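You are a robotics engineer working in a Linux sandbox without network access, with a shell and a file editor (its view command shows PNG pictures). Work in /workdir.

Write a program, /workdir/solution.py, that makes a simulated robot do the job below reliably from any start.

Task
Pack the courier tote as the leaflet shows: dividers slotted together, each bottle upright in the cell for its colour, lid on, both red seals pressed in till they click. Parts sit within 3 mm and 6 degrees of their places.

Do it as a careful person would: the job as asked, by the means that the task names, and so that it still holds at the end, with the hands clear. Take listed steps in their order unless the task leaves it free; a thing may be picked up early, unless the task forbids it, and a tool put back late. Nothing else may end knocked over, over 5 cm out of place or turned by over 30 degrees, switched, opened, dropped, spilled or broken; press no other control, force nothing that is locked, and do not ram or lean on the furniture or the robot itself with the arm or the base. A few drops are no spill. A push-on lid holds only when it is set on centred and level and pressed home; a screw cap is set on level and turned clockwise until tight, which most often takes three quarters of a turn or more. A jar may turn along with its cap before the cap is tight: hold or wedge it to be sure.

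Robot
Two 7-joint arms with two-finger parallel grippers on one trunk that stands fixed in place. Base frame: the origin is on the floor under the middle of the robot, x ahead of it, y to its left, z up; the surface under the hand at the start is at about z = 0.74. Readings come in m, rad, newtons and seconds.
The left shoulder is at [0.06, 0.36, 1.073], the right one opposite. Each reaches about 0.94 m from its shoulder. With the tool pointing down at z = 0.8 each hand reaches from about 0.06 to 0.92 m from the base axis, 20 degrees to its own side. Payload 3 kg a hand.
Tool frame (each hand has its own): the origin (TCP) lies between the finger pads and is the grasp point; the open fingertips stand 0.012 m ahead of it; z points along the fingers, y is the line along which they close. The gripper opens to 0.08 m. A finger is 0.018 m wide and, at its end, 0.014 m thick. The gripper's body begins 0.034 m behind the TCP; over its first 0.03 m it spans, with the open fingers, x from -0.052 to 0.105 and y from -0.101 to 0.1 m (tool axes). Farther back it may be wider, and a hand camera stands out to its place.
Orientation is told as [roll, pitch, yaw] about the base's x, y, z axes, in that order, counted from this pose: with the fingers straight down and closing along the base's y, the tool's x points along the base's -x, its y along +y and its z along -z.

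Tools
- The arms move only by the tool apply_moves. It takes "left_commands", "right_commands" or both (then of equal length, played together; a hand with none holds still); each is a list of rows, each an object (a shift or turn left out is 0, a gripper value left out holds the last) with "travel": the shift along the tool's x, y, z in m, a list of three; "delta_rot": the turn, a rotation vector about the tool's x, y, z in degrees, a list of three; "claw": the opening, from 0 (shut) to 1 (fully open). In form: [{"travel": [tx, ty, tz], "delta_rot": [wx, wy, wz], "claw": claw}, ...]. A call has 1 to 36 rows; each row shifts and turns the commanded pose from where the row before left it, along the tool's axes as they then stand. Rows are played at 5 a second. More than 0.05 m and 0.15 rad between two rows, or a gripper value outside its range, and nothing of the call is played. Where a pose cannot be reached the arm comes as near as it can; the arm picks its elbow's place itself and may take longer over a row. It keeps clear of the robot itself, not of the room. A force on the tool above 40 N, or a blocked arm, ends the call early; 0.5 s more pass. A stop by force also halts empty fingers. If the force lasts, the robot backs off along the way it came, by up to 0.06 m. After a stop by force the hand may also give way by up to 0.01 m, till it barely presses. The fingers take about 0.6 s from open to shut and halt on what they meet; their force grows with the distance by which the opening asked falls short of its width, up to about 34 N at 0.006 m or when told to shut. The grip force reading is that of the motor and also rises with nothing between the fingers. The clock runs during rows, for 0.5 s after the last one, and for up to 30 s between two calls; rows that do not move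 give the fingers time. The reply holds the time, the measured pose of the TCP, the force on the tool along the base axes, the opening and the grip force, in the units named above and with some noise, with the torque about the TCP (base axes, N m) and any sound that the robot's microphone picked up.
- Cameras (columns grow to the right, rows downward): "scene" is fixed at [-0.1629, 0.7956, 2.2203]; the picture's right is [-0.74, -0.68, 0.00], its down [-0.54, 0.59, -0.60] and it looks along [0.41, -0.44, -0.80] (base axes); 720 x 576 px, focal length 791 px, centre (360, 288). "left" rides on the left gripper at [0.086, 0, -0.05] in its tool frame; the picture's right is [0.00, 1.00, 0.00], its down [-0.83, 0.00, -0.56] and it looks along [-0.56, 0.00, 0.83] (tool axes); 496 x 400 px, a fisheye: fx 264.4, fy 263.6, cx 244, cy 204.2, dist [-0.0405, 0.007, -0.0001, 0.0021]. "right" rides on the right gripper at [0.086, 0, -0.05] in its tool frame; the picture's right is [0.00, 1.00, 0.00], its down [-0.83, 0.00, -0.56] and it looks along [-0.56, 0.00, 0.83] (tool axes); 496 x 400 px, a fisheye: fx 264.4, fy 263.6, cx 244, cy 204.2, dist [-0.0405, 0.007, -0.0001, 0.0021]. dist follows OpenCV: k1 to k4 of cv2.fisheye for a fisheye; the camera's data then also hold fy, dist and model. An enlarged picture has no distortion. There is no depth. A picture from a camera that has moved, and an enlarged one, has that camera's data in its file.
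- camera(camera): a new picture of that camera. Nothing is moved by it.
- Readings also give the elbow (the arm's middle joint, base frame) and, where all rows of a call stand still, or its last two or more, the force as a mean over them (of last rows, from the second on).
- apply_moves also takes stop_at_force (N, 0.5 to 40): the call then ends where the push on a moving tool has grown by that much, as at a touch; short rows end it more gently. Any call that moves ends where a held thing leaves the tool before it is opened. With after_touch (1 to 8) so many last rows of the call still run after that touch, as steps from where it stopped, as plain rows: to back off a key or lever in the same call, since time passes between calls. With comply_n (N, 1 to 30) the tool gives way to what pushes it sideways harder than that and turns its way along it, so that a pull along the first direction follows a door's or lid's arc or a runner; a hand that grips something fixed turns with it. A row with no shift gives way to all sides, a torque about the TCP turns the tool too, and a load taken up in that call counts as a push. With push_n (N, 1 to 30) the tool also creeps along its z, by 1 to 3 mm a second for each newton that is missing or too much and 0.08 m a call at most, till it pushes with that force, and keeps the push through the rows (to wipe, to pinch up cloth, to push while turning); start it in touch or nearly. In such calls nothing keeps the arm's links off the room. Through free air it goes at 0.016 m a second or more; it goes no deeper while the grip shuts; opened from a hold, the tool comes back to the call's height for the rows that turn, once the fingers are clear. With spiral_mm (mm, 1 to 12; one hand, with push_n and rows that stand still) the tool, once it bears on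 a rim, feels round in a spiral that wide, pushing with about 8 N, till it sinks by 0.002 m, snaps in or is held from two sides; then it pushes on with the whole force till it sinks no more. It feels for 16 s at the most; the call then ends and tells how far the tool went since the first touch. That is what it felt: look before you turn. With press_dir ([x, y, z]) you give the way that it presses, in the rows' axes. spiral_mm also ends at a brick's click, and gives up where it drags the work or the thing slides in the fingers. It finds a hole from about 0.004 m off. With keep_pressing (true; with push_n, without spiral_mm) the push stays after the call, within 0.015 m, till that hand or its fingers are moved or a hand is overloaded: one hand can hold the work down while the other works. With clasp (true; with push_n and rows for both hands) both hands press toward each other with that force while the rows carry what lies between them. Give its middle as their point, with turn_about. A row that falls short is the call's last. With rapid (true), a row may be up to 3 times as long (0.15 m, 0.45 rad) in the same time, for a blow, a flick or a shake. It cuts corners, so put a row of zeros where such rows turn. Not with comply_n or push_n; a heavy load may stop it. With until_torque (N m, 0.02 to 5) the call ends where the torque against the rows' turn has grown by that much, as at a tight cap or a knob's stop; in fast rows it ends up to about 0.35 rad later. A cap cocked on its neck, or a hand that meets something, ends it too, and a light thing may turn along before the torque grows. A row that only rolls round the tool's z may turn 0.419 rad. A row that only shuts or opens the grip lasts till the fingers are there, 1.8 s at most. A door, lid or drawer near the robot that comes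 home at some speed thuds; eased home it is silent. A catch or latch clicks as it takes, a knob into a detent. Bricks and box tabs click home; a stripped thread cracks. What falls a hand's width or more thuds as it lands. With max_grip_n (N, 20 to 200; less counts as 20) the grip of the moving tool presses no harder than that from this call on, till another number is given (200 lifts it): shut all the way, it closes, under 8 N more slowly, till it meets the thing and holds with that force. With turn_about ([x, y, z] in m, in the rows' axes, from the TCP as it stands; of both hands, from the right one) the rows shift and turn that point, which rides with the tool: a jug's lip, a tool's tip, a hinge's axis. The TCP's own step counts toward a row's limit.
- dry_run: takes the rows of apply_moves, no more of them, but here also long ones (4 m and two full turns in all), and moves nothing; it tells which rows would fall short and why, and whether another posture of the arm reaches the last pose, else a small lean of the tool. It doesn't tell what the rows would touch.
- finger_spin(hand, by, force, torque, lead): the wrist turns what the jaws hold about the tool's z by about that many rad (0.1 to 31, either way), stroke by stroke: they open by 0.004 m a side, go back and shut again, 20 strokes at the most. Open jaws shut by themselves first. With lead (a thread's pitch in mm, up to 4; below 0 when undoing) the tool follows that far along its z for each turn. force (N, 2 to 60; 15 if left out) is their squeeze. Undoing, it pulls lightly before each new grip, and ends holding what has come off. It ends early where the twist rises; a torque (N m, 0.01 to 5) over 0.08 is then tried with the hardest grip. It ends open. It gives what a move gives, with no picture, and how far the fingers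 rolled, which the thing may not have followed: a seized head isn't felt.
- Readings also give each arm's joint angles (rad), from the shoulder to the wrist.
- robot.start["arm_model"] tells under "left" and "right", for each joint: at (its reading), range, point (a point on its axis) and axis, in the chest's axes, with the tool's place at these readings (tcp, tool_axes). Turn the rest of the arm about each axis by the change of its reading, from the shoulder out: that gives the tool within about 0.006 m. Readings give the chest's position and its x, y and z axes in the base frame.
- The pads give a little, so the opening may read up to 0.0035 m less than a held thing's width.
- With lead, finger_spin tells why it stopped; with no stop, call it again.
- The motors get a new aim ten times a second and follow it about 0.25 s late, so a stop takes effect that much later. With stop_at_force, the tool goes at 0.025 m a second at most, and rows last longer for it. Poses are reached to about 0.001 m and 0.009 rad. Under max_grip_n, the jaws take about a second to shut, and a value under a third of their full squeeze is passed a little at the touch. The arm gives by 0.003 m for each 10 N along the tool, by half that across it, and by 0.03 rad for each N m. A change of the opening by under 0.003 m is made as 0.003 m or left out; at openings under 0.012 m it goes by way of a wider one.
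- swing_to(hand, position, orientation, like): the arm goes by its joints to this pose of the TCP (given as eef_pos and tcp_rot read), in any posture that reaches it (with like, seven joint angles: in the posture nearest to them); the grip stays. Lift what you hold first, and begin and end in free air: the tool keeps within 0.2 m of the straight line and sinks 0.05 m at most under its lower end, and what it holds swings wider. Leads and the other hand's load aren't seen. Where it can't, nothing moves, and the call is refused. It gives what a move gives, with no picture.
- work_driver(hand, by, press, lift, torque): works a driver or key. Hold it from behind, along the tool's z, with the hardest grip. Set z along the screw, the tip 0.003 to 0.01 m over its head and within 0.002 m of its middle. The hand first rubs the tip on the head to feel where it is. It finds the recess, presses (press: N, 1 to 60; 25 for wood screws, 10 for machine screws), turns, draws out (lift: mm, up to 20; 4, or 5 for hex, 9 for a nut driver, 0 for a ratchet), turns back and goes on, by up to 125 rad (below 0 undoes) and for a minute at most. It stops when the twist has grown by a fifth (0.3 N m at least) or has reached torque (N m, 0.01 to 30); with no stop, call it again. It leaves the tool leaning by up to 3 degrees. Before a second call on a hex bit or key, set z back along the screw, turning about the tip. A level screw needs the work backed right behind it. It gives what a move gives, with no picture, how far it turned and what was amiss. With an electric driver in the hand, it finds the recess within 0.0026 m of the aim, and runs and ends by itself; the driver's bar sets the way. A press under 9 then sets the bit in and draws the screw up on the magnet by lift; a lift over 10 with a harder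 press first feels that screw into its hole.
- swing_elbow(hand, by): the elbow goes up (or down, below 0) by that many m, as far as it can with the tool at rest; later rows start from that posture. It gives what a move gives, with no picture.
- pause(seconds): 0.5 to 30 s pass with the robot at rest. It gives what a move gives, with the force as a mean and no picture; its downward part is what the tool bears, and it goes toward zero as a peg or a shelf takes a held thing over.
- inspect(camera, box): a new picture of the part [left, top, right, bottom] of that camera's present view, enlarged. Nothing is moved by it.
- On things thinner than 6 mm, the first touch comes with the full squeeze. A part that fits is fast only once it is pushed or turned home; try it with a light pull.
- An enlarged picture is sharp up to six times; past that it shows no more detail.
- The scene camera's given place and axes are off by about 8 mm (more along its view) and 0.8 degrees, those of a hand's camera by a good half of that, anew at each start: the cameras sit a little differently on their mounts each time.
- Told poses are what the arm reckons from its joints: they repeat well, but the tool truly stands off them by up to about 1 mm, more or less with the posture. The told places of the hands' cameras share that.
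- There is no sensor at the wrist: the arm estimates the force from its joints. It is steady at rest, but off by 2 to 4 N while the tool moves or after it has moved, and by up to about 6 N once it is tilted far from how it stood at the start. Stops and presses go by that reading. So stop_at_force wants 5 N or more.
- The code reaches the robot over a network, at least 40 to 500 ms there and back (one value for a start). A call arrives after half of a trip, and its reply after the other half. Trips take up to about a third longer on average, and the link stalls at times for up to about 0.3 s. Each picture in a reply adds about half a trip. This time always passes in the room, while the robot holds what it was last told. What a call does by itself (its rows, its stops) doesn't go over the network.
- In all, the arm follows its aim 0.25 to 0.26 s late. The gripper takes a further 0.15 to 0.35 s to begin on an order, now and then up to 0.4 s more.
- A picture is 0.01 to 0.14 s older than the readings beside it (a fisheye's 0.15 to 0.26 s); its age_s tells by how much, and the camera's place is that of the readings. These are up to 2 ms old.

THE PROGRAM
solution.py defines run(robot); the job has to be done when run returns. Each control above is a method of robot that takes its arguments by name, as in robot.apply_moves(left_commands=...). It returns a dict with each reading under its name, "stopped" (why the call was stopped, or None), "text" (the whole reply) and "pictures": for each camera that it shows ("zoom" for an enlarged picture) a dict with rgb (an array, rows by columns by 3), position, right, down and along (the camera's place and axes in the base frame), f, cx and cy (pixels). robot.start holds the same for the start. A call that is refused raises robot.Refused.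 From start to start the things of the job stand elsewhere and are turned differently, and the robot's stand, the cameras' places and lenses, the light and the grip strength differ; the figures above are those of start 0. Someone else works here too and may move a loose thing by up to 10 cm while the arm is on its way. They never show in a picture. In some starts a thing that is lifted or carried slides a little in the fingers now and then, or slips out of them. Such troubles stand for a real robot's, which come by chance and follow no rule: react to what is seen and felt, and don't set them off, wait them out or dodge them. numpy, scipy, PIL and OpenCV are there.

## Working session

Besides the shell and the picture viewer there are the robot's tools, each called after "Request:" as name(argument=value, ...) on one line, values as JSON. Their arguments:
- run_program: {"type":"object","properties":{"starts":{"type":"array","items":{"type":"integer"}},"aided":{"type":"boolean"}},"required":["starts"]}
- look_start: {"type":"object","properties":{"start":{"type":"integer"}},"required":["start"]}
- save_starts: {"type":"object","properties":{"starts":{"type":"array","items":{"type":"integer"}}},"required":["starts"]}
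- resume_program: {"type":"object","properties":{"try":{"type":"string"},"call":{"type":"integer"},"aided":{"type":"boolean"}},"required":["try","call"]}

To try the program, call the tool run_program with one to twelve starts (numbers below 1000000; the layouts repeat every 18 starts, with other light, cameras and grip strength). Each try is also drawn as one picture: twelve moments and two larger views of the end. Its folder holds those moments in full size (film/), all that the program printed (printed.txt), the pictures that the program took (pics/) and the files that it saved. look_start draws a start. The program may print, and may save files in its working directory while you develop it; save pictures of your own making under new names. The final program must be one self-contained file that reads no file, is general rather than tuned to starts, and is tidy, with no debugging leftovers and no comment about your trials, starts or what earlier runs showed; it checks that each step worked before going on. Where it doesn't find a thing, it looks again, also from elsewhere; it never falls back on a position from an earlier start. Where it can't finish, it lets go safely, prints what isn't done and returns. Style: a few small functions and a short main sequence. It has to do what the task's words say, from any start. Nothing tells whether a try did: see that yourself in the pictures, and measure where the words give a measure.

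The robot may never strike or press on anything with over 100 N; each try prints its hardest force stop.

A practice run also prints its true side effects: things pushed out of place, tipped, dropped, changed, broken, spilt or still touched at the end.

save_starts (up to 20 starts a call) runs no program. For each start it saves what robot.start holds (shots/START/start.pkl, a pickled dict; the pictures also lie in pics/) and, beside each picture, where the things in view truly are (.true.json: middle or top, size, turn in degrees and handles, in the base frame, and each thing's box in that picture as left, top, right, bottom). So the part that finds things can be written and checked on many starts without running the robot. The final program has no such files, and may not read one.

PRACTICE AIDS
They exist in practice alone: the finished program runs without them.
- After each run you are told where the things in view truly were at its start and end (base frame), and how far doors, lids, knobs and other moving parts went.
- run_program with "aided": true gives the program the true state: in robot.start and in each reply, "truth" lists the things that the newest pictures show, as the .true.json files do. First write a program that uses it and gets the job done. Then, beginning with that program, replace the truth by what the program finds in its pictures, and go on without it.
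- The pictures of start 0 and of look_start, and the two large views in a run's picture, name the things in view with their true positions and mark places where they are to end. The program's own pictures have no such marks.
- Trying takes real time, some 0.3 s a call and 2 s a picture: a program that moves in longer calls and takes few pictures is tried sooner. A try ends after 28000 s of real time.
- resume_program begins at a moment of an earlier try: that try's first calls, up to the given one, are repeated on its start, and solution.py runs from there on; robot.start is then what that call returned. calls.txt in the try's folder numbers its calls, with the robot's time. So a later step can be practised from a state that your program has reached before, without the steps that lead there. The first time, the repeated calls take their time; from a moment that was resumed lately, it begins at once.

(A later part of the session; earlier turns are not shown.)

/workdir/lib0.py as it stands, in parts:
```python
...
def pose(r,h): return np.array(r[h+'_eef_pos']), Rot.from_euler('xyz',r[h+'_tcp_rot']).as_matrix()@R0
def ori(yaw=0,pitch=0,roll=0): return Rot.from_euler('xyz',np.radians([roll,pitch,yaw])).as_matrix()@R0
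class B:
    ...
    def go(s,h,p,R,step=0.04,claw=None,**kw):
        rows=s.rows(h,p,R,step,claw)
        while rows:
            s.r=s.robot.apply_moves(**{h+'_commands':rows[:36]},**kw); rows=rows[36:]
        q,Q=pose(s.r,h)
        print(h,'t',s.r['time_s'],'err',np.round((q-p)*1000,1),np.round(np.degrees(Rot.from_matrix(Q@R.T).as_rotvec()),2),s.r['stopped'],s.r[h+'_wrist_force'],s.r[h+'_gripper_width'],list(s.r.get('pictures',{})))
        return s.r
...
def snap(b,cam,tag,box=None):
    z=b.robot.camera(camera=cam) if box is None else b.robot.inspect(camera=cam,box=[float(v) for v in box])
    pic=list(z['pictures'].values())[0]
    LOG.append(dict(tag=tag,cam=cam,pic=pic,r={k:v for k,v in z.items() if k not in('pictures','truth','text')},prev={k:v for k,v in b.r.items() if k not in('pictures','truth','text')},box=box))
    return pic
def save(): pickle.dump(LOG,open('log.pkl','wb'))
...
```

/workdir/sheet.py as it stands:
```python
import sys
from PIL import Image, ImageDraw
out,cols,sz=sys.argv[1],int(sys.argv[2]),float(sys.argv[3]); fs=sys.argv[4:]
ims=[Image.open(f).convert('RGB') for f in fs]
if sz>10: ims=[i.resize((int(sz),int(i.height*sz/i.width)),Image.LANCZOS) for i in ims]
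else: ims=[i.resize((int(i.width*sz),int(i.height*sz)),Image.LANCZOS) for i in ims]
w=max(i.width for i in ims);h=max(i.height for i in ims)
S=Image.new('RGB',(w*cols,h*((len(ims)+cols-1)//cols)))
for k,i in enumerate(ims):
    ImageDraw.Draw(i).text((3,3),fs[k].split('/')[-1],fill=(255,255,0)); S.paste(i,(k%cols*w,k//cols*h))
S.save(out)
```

Request:
run_program(starts=[7])

```text
start 7: the program ran to its end; ended at 106 s after 89 calls; force stops 0; side effects: none; picture: runs/004_start7/film.png
truly, at the start (base frame, m): courier tote middle [0.628, 0.002, 0.789], turned -86.0 degrees; long divider middle [0.675, 0.276, 0.775], turned -89.0 degrees; short divider middle [0.543, 0.273, 0.775], turned -89.0 degrees; short divider middle [0.587, 0.274, 0.775], turned -89.0 degrees; short divider middle [0.631, 0.275, 0.775], turned -89.0 degrees; green bottle middle [0.512, -0.15, 0.783], turned 91.0 degrees; green bottle middle [0.425, -0.113, 0.783], turned -95.0 degrees; orange bottle middle [0.678, -0.222, 0.783], turned -83.0 degrees; orange bottle middle [0.442, 0.018, 0.783], turned 90.0 degrees; purple bottle middle [0.603, -0.35, 0.783], turned 177.0 degrees; purple bottle middle [0.504, -0.433, 0.783], turned -103.0 degrees; pink bottle middle [0.453, -0.289, 0.783], turned -106.0 degrees; pink bottle middle [0.531, 0.018, 0.783], turned 3.0 degrees; tote lid middle [0.755, 0.02, 0.753], turned -90.0 degrees; red seal middle [0.757, 0.257, 0.748], turned 134.0 degrees; red seal middle [0.444, 0.158, 0.748], turned -140.0 degrees
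truly, at the end (base frame, m): courier tote middle [0.628, 0.002, 0.789], turned -86.0 degrees; long divider middle [0.675, 0.276, 0.775], turned -89.0 degrees; short divider middle [0.543, 0.273, 0.775], turned -89.0 degrees; short divider middle [0.587, 0.274, 0.775], turned -89.0 degrees; short divider middle [0.631, 0.275, 0.775], turned -89.0 degrees; green bottle middle [0.512, -0.15, 0.783], turned 91.0 degrees; green bottle middle [0.425, -0.113, 0.783], turned -95.0 degrees; orange bottle middle [0.678, -0.222, 0.783], turned -83.0 degrees; orange bottle middle [0.442, 0.018, 0.783], turned 90.0 degrees; purple bottle middle [0.603, -0.35, 0.783], turned 177.0 degrees; purple bottle middle [0.504, -0.433, 0.783], turned -103.0 degrees; pink bottle middle [0.453, -0.289, 0.783], turned -106.0 degrees; pink bottle middle [0.531, 0.018, 0.783], turned 3.0 degrees; tote lid middle [0.755, 0.02, 0.753], turned -90.0 degrees; red seal middle [0.757, 0.257, 0.748], turned 134.0 degrees; red seal middle [0.444, 0.158, 0.748], turned -140.0 degrees
3 -0.   -0.13] None [1.6, -0.4, 0.1] 0.0801 []
left t 24.2 err [ 0.1 -0.7 -0.4] [ 0.34 -0.19 -0.01] None [0.6, 0.2, 0.1] 0.0801 []
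left t 27.6 err [-0.4  0.7 -0.5] [-0.08  0.17  0.04] None [2.1, 1.3, 1.3] 0.0801 []
left t 32.5 err [-0.5 -0.2  0.3] [-0.4   0.29  0.23] None [1.4, 0.7, 1.3] 0.0801 []
left t 36.9 err [-0.   0.6 -0.7] [ 0.25 -0.3  -0.21] None [1.8, 0.9, 1.5] 0.0801 []
left t 39.5 err [ -99.6 -131.   -25.5] [ -2.48  -4.38 -58.86] None [2.0, 0.5, 0.9] 0.0801 []
left t 43.0 err [0.1 0.  0.3] [ 0.01 -0.14 -0.1 ] None [1.6, -0.5, 0.2] 0.0801 []
left t 47.9 err [ 0.7 -0.1 -0.9] [-0.08  0.21  0.4 ] None [0.4, 0.9, -0.4] 0.0801 []
left t 51.8 err [-0.6 -0.5  1.6] [ 0.1  -0.2   0.22] None [1.2, 0.5, -0.8] 0.0801 []
left t 55.0 err [-0.9  1.1 -0.7] [-0.29  0.23 -0.46] None [1.7, 1.0, 0.4] 0.0801 []
left t 59.0 err [1.  0.3 0.2] [0.27 0.16 0.01] None [2.1, -0.1, 0.7] 0.0801 []
left t 64.2 err [-0.   0.3  0.3] [-0.32  0.19  0.05] None [1.2, 1.2, 1.3] 0.0801 []
left t 68.3 err [-0.1 -0.7 -0.4] [ 0.11 -0.34 -0.19] None [1.4, 0.8, 0.0] 0.0801 []
left t 72.6 err [-0.9  0.5  0.3] [-0.25  0.35 -0.13] None [0.3, -0.2, 1.1] 0.0801 []
left t 75.8 err [-0.  -0.3 -0.2] [ 0.26 -0.31 -0.19] None [2.2, 0.2, -0.2] 0.0801 []
left t 80.5 err [ 0.  -0.3 -0.2] [0.19 0.12 0.24] None [0.5, -0.2, -0.6] 0.0801 []
left t 84.0 err [ 0.5  0.9 -0.3] [-0.23  0.   -0.4 ] None [1.7, 1.1, 0.8] 0.0801 []
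[0.5003, 0.301, 0.9497] [-0.003, 0.0, -0.003]
[0.5003, 0.301, 0.9497] [-0.003, 0.0, -0.003]
[0.5003, 0.301, 0.9497] [-0.003, 0.0, -0.003]
[0.5003, 0.301, 0.9497] [-0.003, 0.0, -0.003]
[0.5003, 0.301, 0.9497] [-0.003, 0.0, -0.003] [2.1, 0.9, 1.2]
[0.5001, 0.3014, 0.9492] [-0.003, 0.0, -0.003] [2.0, 0.7, 0.6]
[0.5001, 0.3013, 0.9493] [-0.003, 0.0, -0.003] [2.1, 0.7, 0.6]
[0.4996, 0.3022, 0.9482] [-0.003, 0.0, -0.003] [2.0, 1.2, 0.5]
[0.4996, 0.3021, 0.9483] [-0.003, 0.0, -0.003] [2.0, 1.1, 0.4]
[0.4982, 0.3026, 0.9481] [-0.003, 0.0, -0.003] [1.7, 1.1, 0.2]
[0.4984, 0.3026, 0.9481] [-0.003, 0.0, -0.003] [1.8, 1.0, 0.1]
[0.4988, 0.3017, 0.9485] [-0.003, 0.0, -0.003] [1.1, 0.2, -0.3]
[0.4997, 0.302, 0.9483] [-0.003, 0.0, -0.003] [2.3, 1.6, 0.3]
[0.5, 0.3009, 0.9493] [-0.003, 0.0, -0.003] [1.9, 1.1, 0.2]
[0.4999, 0.301, 0.9492] [-0.003, 0.0, -0.003] [1.9, 1.1, 0.1]
[0.4999, 0.301, 0.9493] [-0.003, 0.0, -0.003] [1.9, 1.1, 0.2]
right t 100.8 err [0.7 0.  0.4] [-0.1  -0.04 -0.45] None [-0.4, 0.3, -0.9] 0.0801 []
right t 104.0 err [-1.1  0.2 -0.1] [0.39 0.37 0.1 ] None [-0.7, 0.1, -1.5] 0.0801 []
```

```bash
cd /workdir/runs; ls; cd $(ls -d 0*|tail -1); cat printed.txt; ls pics | grep png | tr '\n' ' '
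```

```text
002_start1
003_start7
004_start7
right t 2.3 err [ 0.1 -0.2 -0.3] [ 0.23 -0.17  0.17] None [0.6, 0.6, -2.3] 0.0801 []
left t 5.1 err [-3.5 23.4 14.5] [ 0.15 -3.86  0.02] None [1.7, -0.9, 0.8] 0.0801 []
left t 9.4 err [ 0.3 -0.5  0.2] [-0.17  0.31 -0.08] None [1.5, -0.2, -0.1] 0.0801 []
left t 14.6 err [-1.5  0.6 -0. ] [ 0.08 -0.14 -0.28] None [0.7, 0.3, 0.6] 0.0801 []
left t 17.9 err [-0.6 -0.2  1. ] [ 0.03 -0.   -0.13] None [1.6, -0.4, 0.1] 0.0801 []
left t 24.2 err [ 0.1 -0.7 -0.4] [ 0.34 -0.19 -0.01] None [0.6, 0.2, 0.1] 0.0801 []
left t 27.6 err [-0.4  0.7 -0.5] [-0.08  0.17  0.04] None [2.1, 1.3, 1.3] 0.0801 []
left t 32.5 err [-0.5 -0.2  0.3] [-0.4   0.29  0.23] None [1.4, 0.7, 1.3] 0.0801 []
left t 36.9 err [-0.   0.6 -0.7] [ 0.25 -0.3  -0.21] None [1.8, 0.9, 1.5] 0.0801 []
left t 39.5 err [ -99.6 -131.   -25.5] [ -2.48  -4.38 -58.86] None [2.0, 0.5, 0.9] 0.0801 []
left t 43.0 err [0.1 0.  0.3] [ 0.01 -0.14 -0.1 ] None [1.6, -0.5, 0.2] 0.0801 []
left t 47.9 err [ 0.7 -0.1 -0.9] [-0.08  0.21  0.4 ] None [0.4, 0.9, -0.4] 0.0801 []
left t 51.8 err [-0.6 -0.5  1.6] [ 0.1  -0.2   0.22] None [1.2, 0.5, -0.8] 0.0801 []
left t 55.0 err [-0.9  1.1 -0.7] [-0.29  0.23 -0.46] None [1.7, 1.0, 0.4] 0.0801 []
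left t 59.0 err [1.  0.3 0.2] [0.27 0.16 0.01] None [2.1, -0.1, 0.7] 0.0801 []
left t 64.2 err [-0.   0.3  0.3] [-0.32  0.19  0.05] None [1.2, 1.2, 1.3] 0.0801 []
left t 68.3 err [-0.1 -0.7 -0.4] [ 0.11 -0.34 -0.19] None [1.4, 0.8, 0.0] 0.0801 []
left t 72.6 err [-0.9  0.5  0.3] [-0.25  0.35 -0.13] None [0.3, -0.2, 1.1] 0.0801 []
left t 75.8 err [-0.  -0.3 -0.2] [ 0.26 -0.31 -0.19] None [2.2, 0.2, -0.2] 0.0801 []
left t 80.5 err [ 0.  -0.3 -0.2] [0.19 0.12 0.24] None [0.5, -0.2, -0.6] 0.0801 []
left t 84.0 err [ 0.5  0.9 -0.3] [-0.23  0.   -0.4 ] None [1.7, 1.1, 0.8] 0.0801 []
[0.5003, 0.301, 0.9497] [-0.003, 0.0, -0.003]
[0.5003, 0.301, 0.9497] [-0.003, 0.0, -0.003]
[0.5003, 0.301, 0.9497] [-0.003, 0.0, -0.003]
[0.5003, 0.301, 0.9497] [-0.003, 0.0, -0.003]
[0.5003, 0.301, 0.9497] [-0.003, 0.0, -0.003] [2.1, 0.9, 1.2]
[0.5001, 0.3014, 0.9492] [-0.003, 0.0, -0.003] [2.0, 0.7, 0.6]
[0.5001, 0.3013, 0.9493] [-0.003, 0.0, -0.003] [2.1, 0.7, 0.6]
[0.4996, 0.3022, 0.9482] [-0.003, 0.0, -0.003] [2.0, 1.2, 0.5]
[0.4996, 0.3021, 0.9483] [-0.003, 0.0, -0.003] [2.0, 1.1, 0.4]
[0.4982, 0.3026, 0.9481] [-0.003, 0.0, -0.003] [1.7, 1.1, 0.2]
[0.4984, 0.3026, 0.9481] [-0.003, 0.0, -0.003] [1.8, 1.0, 0.1]
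[0.4988, 0.3017, 0.9485] [-0.003, 0.0, -0.003] [1.1, 0.2, -0.3]
[0.4997, 0.302, 0.9483] [-0.003, 0.0, -0.003] [2.3, 1.6, 0.3]
[0.5, 0.3009, 0.9493] [-0.003, 0.0, -0.003] [1.9, 1.1, 0.2]
[0.4999, 0.301, 0.9492] [-0.003, 0.0, -0.003] [1.9, 1.1, 0.1]
[0.4999, 0.301, 0.9493] [-0.003, 0.0, -0.003] [1.9, 1.1, 0.2]
right t 100.8 err [0.7 0.  0.4] [-0.1  -0.04 -0.45] None [-0.4, 0.3, -0.9] 0.0801 []
right t 104.0 err [-1.1  0.2 -0.1] [0.39 0.37 0.1 ] None [-0.7, 0.1, -1.5] 0.0801 []
000_left.png 000_right.png 000_scene.png 002_zoom.png 006_left.png 007_zoom.png 011_left.png 012_zoom.png 016_left.png 017_zoom.png 020_left.png 021_zoom.png 025_left.png 026_zoom.png 029_left.png 030_zoom.png 034_zoom.png 035_zoom.png 039_zoom.png 042_zoom.png 046_zoom.png 050_zoom.png 053_zoom.png 057_zoom.png 061_zoom.png 065_zoom.png 068_zoom.png 072_zoom.png 075_zoom.png 079_zoom.png 103_zoom.png 106_zoom.png 
```

```bash
cd /workdir/runs/004_start7/pics; python3 /workdir/sheet.py /workdir/v/a.png 3 640 002_zoom.png 007_zoom.png 017_zoom.png 034_zoom.png 035_zoom.png 039_zoom.png; python3 /workdir/sheet.py /workdir/v/b.png 4 1 046_zoom.png 053_zoom.png 061_zoom.png 068_zoom.png 072_zoom.png 075_zoom.png 103_zoom.png 106_zoom.png; cat 007_zoom.json
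```

```text
{"position": [0.618, 0.0251, 1.072], "right": [-0.0009, 1.0, 0.0031], "down": [0.9975, 0.0007, 0.0717], "along": [0.0717, 0.0032, -0.9975], "f": 289.3, "cx": 247.8, "cy": 248.3, "age_s": 0.18}
```

View /workdir/v/a.png

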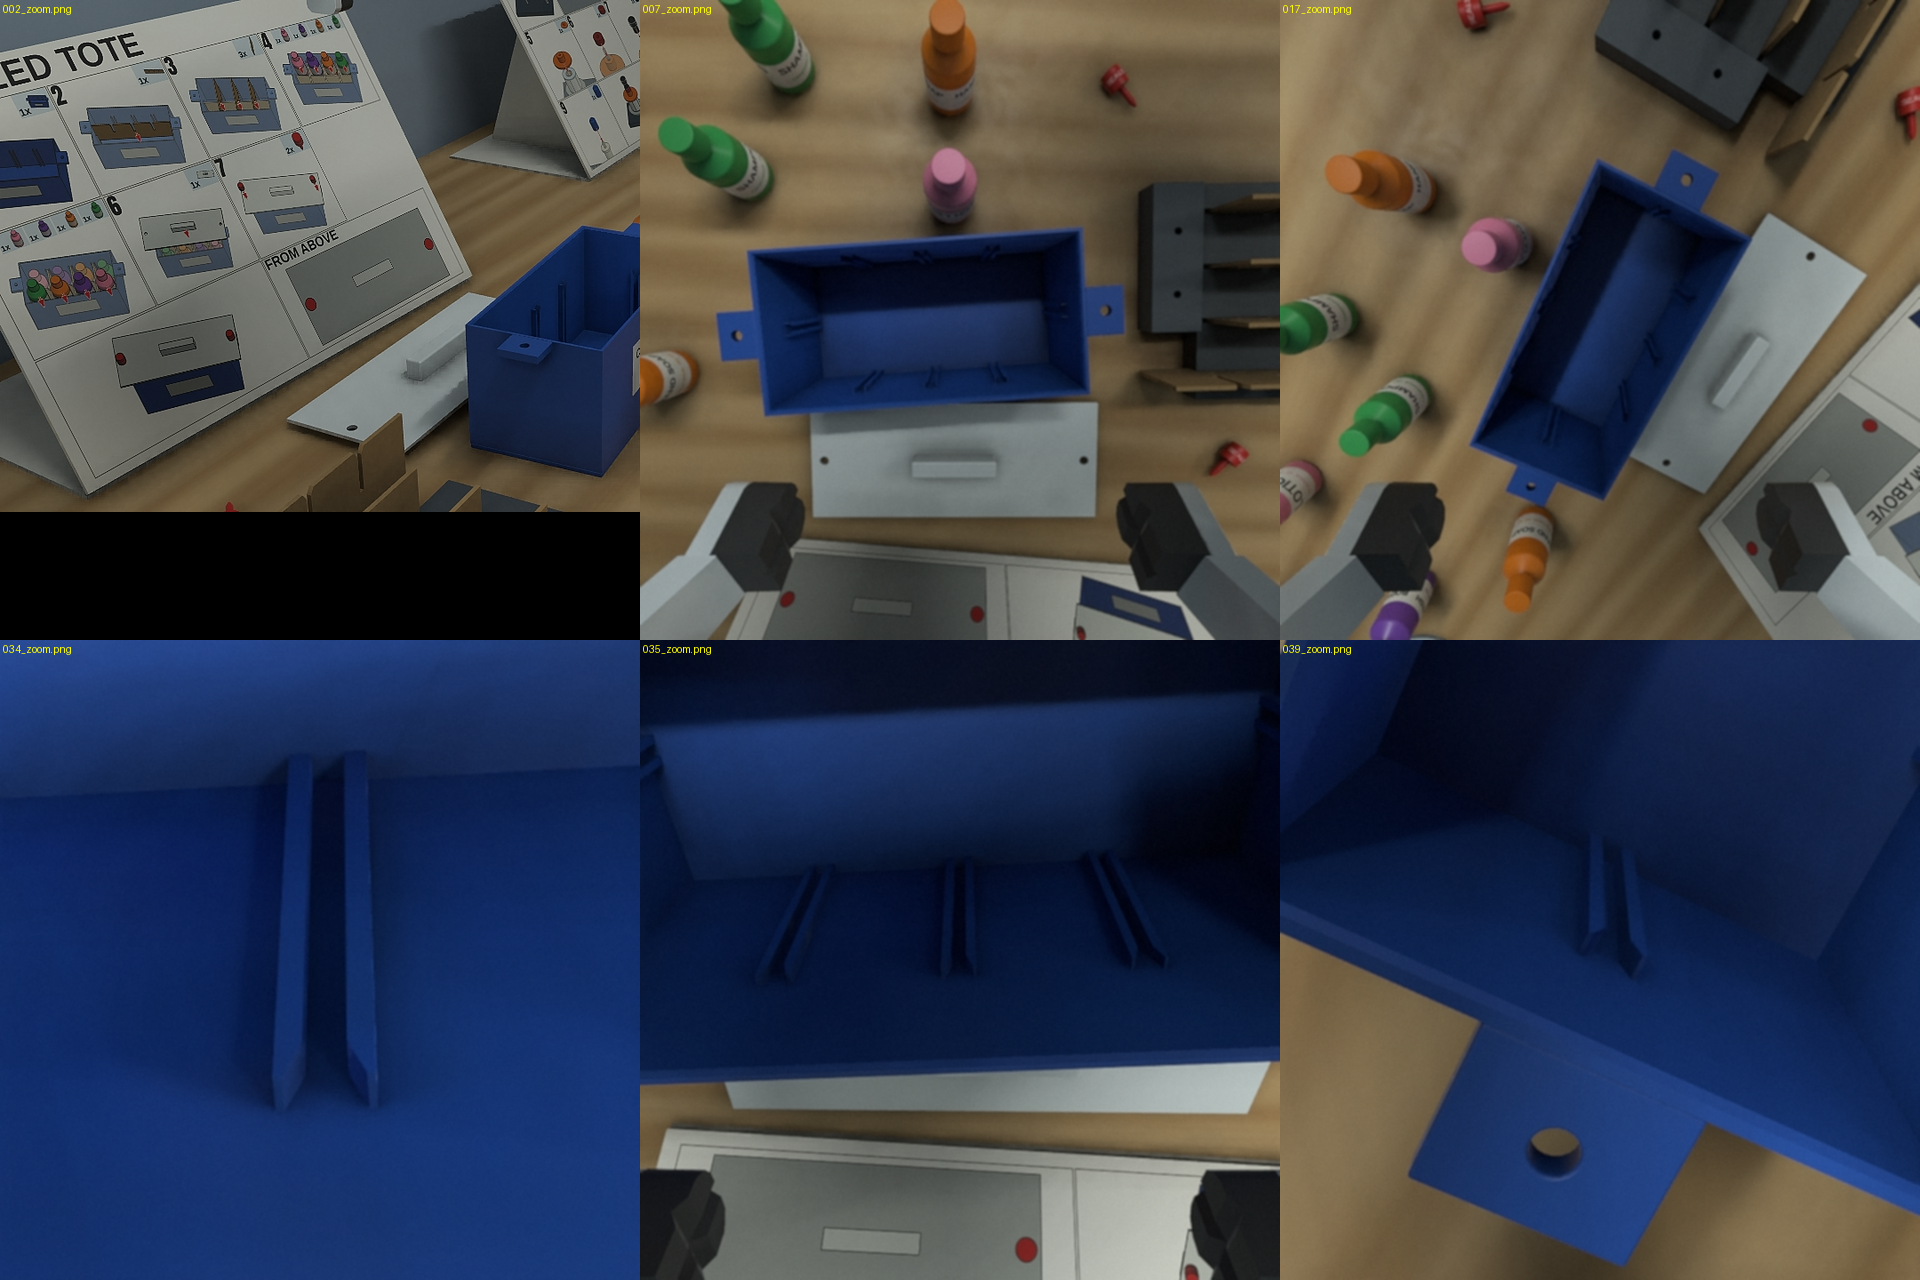

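View /workdir/v/b.png

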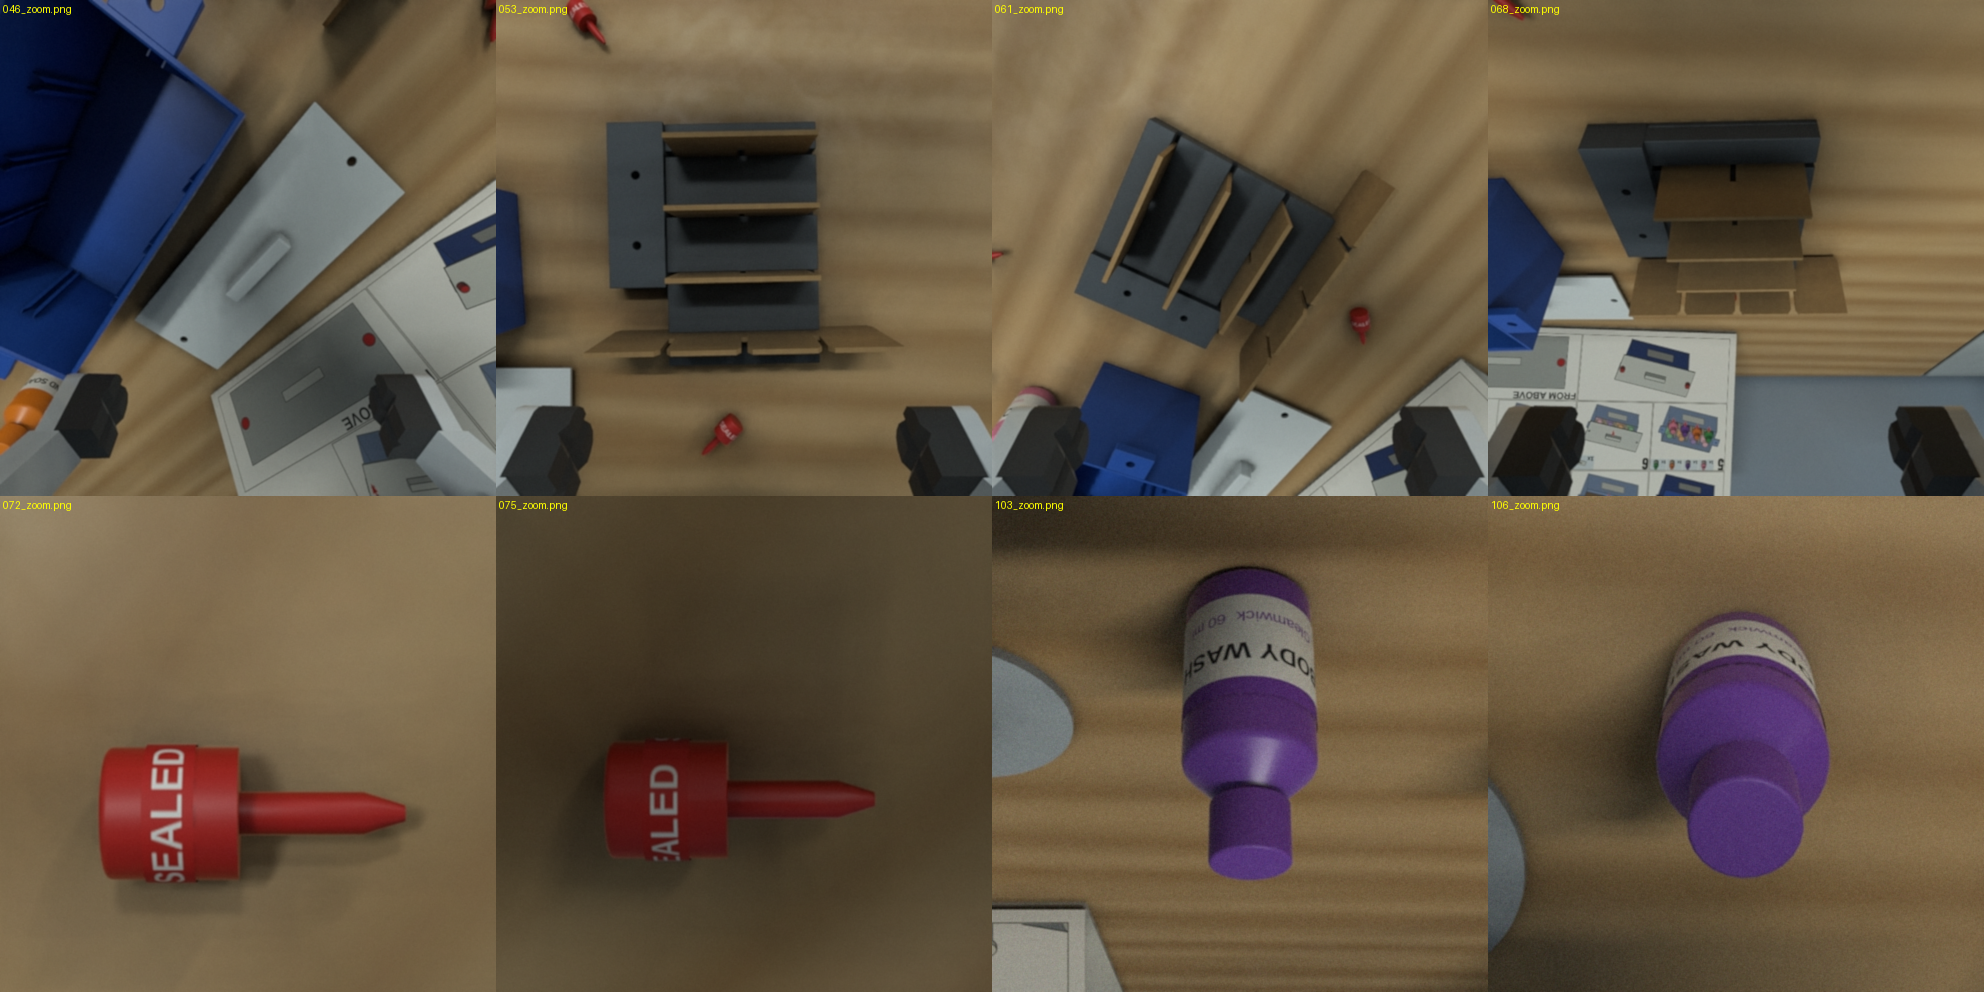

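```bash
cd /workdir; cat lib0.py > solution.py; cat >> solution.py <<'E'
def run(robot):
    b=B(robot)
    b.go('right',[0.45,-0.5,1.1],ori(0))
    s=robot.start['pictures']['scene']
    P=np.array([0.62,0.1,0.93]); v=P+[0,0,0.03]-s['position']; v/=np.linalg.norm(v)
    z=np.array([0,0,-1.]); z-=v*(z@v); z/=np.linalg.norm(z)
    def box(p,w):
        d=p-s['position']; u=s['cx']+s['f']*(d@s['right'])/(d@s['along']); vv=s['cy']+s['f']*(d@s['down'])/(d@s['along'])
        return [max(0,u-w),max(0,vv-w*0.8),u+w,vv+w*0.8]
    R=np.array([-v,np.cross(z,-v),z]).T
    b.go('left',P+[0,0,0.05],ori(-30));b.go('left',P,R,claw=0.3); b.r=robot.pause(seconds=1)
    snap(b,'scene','front',box(P+[0,0,0.03],70)); snap(b,'scene','front',box(P+[0,0,0.07],150)); snap(b,'left','fing'); snap(b,'left','fing',[164,240,324,400])
    R=np.array([np.cross(v,z),v,z]).T
    if R[0,0]>0: R=R@np.diag([-1,-1,1])
    b.go('left',P,R,claw=0); b.r=robot.pause(seconds=1)
    snap(b,'scene','side',box(P+[0,0,0.03],70)); snap(b,'scene','side',box(P+[0,0,0.07],150)); snap(b,'left','fing'); snap(b,'left','fing',[164,240,324,400])
    print(b.r['text'])
    save()
E
```

```text
(no output)
```

Request:
run_program(starts=[7])

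```text
start 7: the program ran to its end; ended at 14 s after 14 calls; force stops 0; side effects: none; picture: runs/005_start7/film.png
truly, at the start (base frame, m): courier tote middle [0.628, 0.002, 0.789], turned -86.0 degrees; long divider middle [0.675, 0.276, 0.775], turned -89.0 degrees; short divider middle [0.543, 0.273, 0.775], turned -89.0 degrees; short divider middle [0.587, 0.274, 0.775], turned -89.0 degrees; short divider middle [0.631, 0.275, 0.775], turned -89.0 degrees; green bottle middle [0.512, -0.15, 0.783], turned 91.0 degrees; green bottle middle [0.425, -0.113, 0.783], turned -95.0 degrees; orange bottle middle [0.678, -0.222, 0.783], turned -83.0 degrees; orange bottle middle [0.442, 0.018, 0.783], turned 90.0 degrees; purple bottle middle [0.603, -0.35, 0.783], turned 177.0 degrees; purple bottle middle [0.504, -0.433, 0.783], turned -103.0 degrees; pink bottle middle [0.453, -0.289, 0.783], turned -106.0 degrees; pink bottle middle [0.531, 0.018, 0.783], turned 3.0 degrees; tote lid middle [0.755, 0.02, 0.753], turned -90.0 degrees; red seal middle [0.757, 0.257, 0.748], turned 134.0 degrees; red seal middle [0.444, 0.158, 0.748], turned -140.0 degrees
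truly, at the end (base frame, m): courier tote middle [0.628, 0.002, 0.789], turned -86.0 degrees; long divider middle [0.675, 0.276, 0.775], turned -89.0 degrees; short divider middle [0.543, 0.273, 0.775], turned -89.0 degrees; short divider middle [0.587, 0.274, 0.775], turned -89.0 degrees; short divider middle [0.631, 0.275, 0.775], turned -89.0 degrees; green bottle middle [0.512, -0.15, 0.783], turned 91.0 degrees; green bottle middle [0.425, -0.113, 0.783], turned -95.0 degrees; orange bottle middle [0.678, -0.222, 0.783], turned -83.0 degrees; orange bottle middle [0.442, 0.018, 0.783], turned 90.0 degrees; purple bottle middle [0.603, -0.35, 0.783], turned 177.0 degrees; purple bottle middle [0.504, -0.433, 0.783], turned -103.0 degrees; pink bottle middle [0.453, -0.289, 0.783], turned -106.0 degrees; pink bottle middle [0.531, 0.018, 0.783], turned 3.0 degrees; tote lid middle [0.755, 0.02, 0.753], turned -90.0 degrees; red seal middle [0.757, 0.257, 0.748], turned 134.0 degrees; red seal middle [0.444, 0.158, 0.748], turned -140.0 degrees
right t 2.3 err [ 0.1 -0.2 -0.3] [ 0.23 -0.17  0.17] None [0.6, 0.6, -2.3] 0.0801 []
left t 4.0 err [-0.7 -1.1 -0. ] [ 0.15 -0.09 -0.19] None [0.8, 0.8, 0.9] 0.0801 []
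left t 5.7 err [0.1 0.8 0.2] [-0.1   0.07  0.21] None [1.4, 0.3, 0.3] 0.0237 []
left t 11.6 err [ 0.1 -0.6 -0.1] [ 0.32 -0.08  0.07] None [1.4, 0.4, 2.3] 0.0 []
time_s: 13.3
left_eef_pos: [0.6203, 0.0995, 0.93]
left_tcp_rot: [0.33, -0.002, 0.518]
left_wrist_force: [1.7, -0.6, 1.5]
left_mean force: [1.7, -0.65, 1.51]
left_moment: [-0.01, 0.19, 0.08]
left_gripper_width: 0.0
left_gripper_force: 24.1
left_joint angles: [0.513, 0.52, -0.031, 1.67, -0.171, 1.236, 1.08]
left_elbow: [0.2601, 0.2501, 1.306]
right_eef_pos: [0.4501, -0.5002, 1.0997]
right_tcp_rot: [0.0, -0.002, 0.002]
right_wrist_force: [-0.9, 0.0, -1.5]
right_mean force: [-0.84, 0.02, -1.51]
right_moment: [-0.1, -0.16, 0.19]
right_gripper_width: 0.0801
right_gripper_force: 0.0
right_joint angles: [-0.115, -0.44, -0.208, 2.436, -0.096, 1.136, -0.265]
right_elbow: [-0.0031, -0.37, 1.3929]
chest position: [-0.0001, 0.0001, 1.073]
chest axes: [[1.0, 0.0, 0.0], [0.0, 1.0, 0.0], [0.0, 0.0, 1.0]]
```

```bash
cd /workdir; cat > hg.py <<'E'
import pickle,sys,numpy as np,cv2,glob
from lib0 import pose
d=sorted(glob.glob('runs/0*'))[-1]
L=pickle.load(open(d+'/log.pkl','rb'))
out=[]
for e in L:
    if e['cam']!='scene': continue
    p,R=pose(e['r'],'left'); c=e['pic']
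    ax=1 if e['tag']=='front' else 0
    big=c['f']<2500
    sc=3 if big else 7
    W,H=(300,250) if big else (128,107)
    a,zz=np.meshgrid((np.arange(W*sc)/sc-W/2)/1000,(np.arange(H*sc)/sc-H+35)/1000)
    X=p+a[...,None]*R[:,ax]+zz[...,None]*R[:,2]-c['position']
    u=c['cx']+c['f']*(X@c['right'])/(X@c['along']); v=c['cy']+c['f']*(X@c['down'])/(X@c['along'])
    im=cv2.remap(c['rgb'],u.astype('f4'),v.astype('f4'),cv2.INTER_CUBIC)[...,::-1].copy()
    im=cv2.resize(np.clip(im*1.5,0,255).astype('u1'),(900,750))
    k=900/W; st=20 if big else 10
    for g in range(-140,150,st):
        x=int((g+W/2)*k); cv2.line(im,(x,0),(x,750),(0,255,255) if g==0 else (0,160,0),1); cv2.putText(im,str(g),(x+2,12),0,0.4,(0,0,255))
    for g in range(-200,40,st):
        y=int((g+H-35)*750/H); cv2.line(im,(0,y),(900,y),(0,255,255) if g==0 else (0,160,0),1); cv2.putText(im,str(g),(2,y-2),0,0.4,(0,0,255))
    out.append(im)
cv2.imwrite('v/a.png',np.vstack([np.hstack(out[:2]),np.hstack(out[2:])]))
E
python3 hg.py
```

```text
Traceback (most recent call last):
  File "/workdir/hg.py", line 8, in <module>
    p,R=pose(e['r'],'left'); c=e['pic']
        ~~~~^^^^^^^^^^^^^^^
  File "/workdir/lib0.py", line 4, in pose
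    def pose(r,h): return np.array(r[h+'_eef_pos']), Rot.from_euler('xyz',r[h+'_tcp_rot']).as_matrix()@R0
                                   ~^^^^^^^^^^^^^^
KeyError: 'left_eef_pos'
```

View /workdir/v/a.png

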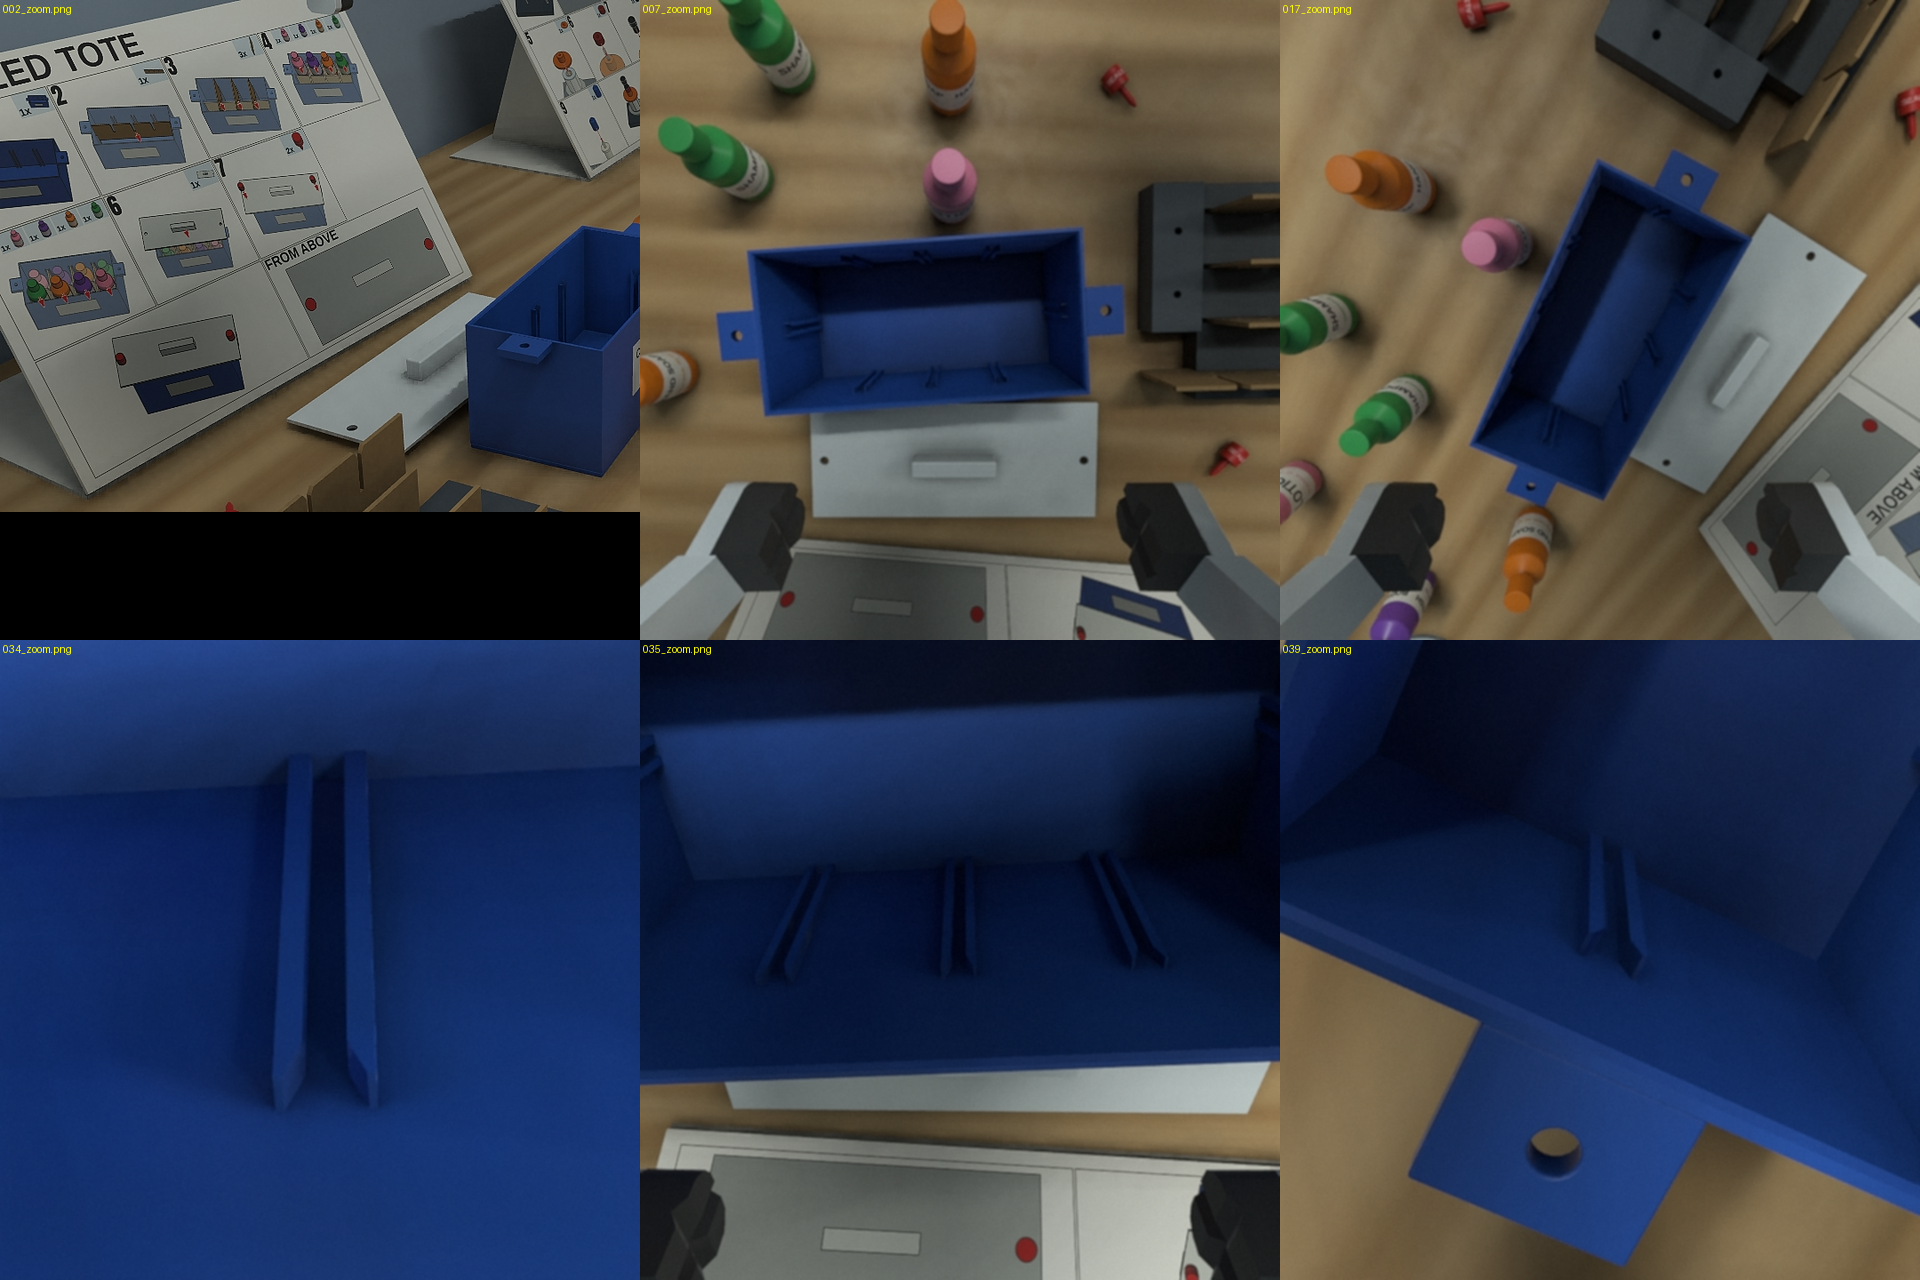

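```bash
cd /workdir; sed -i "s/pose(e\['r'\]/pose(e['prev']/" hg.py; python3 hg.py && echo ok
```

```text
ok
```

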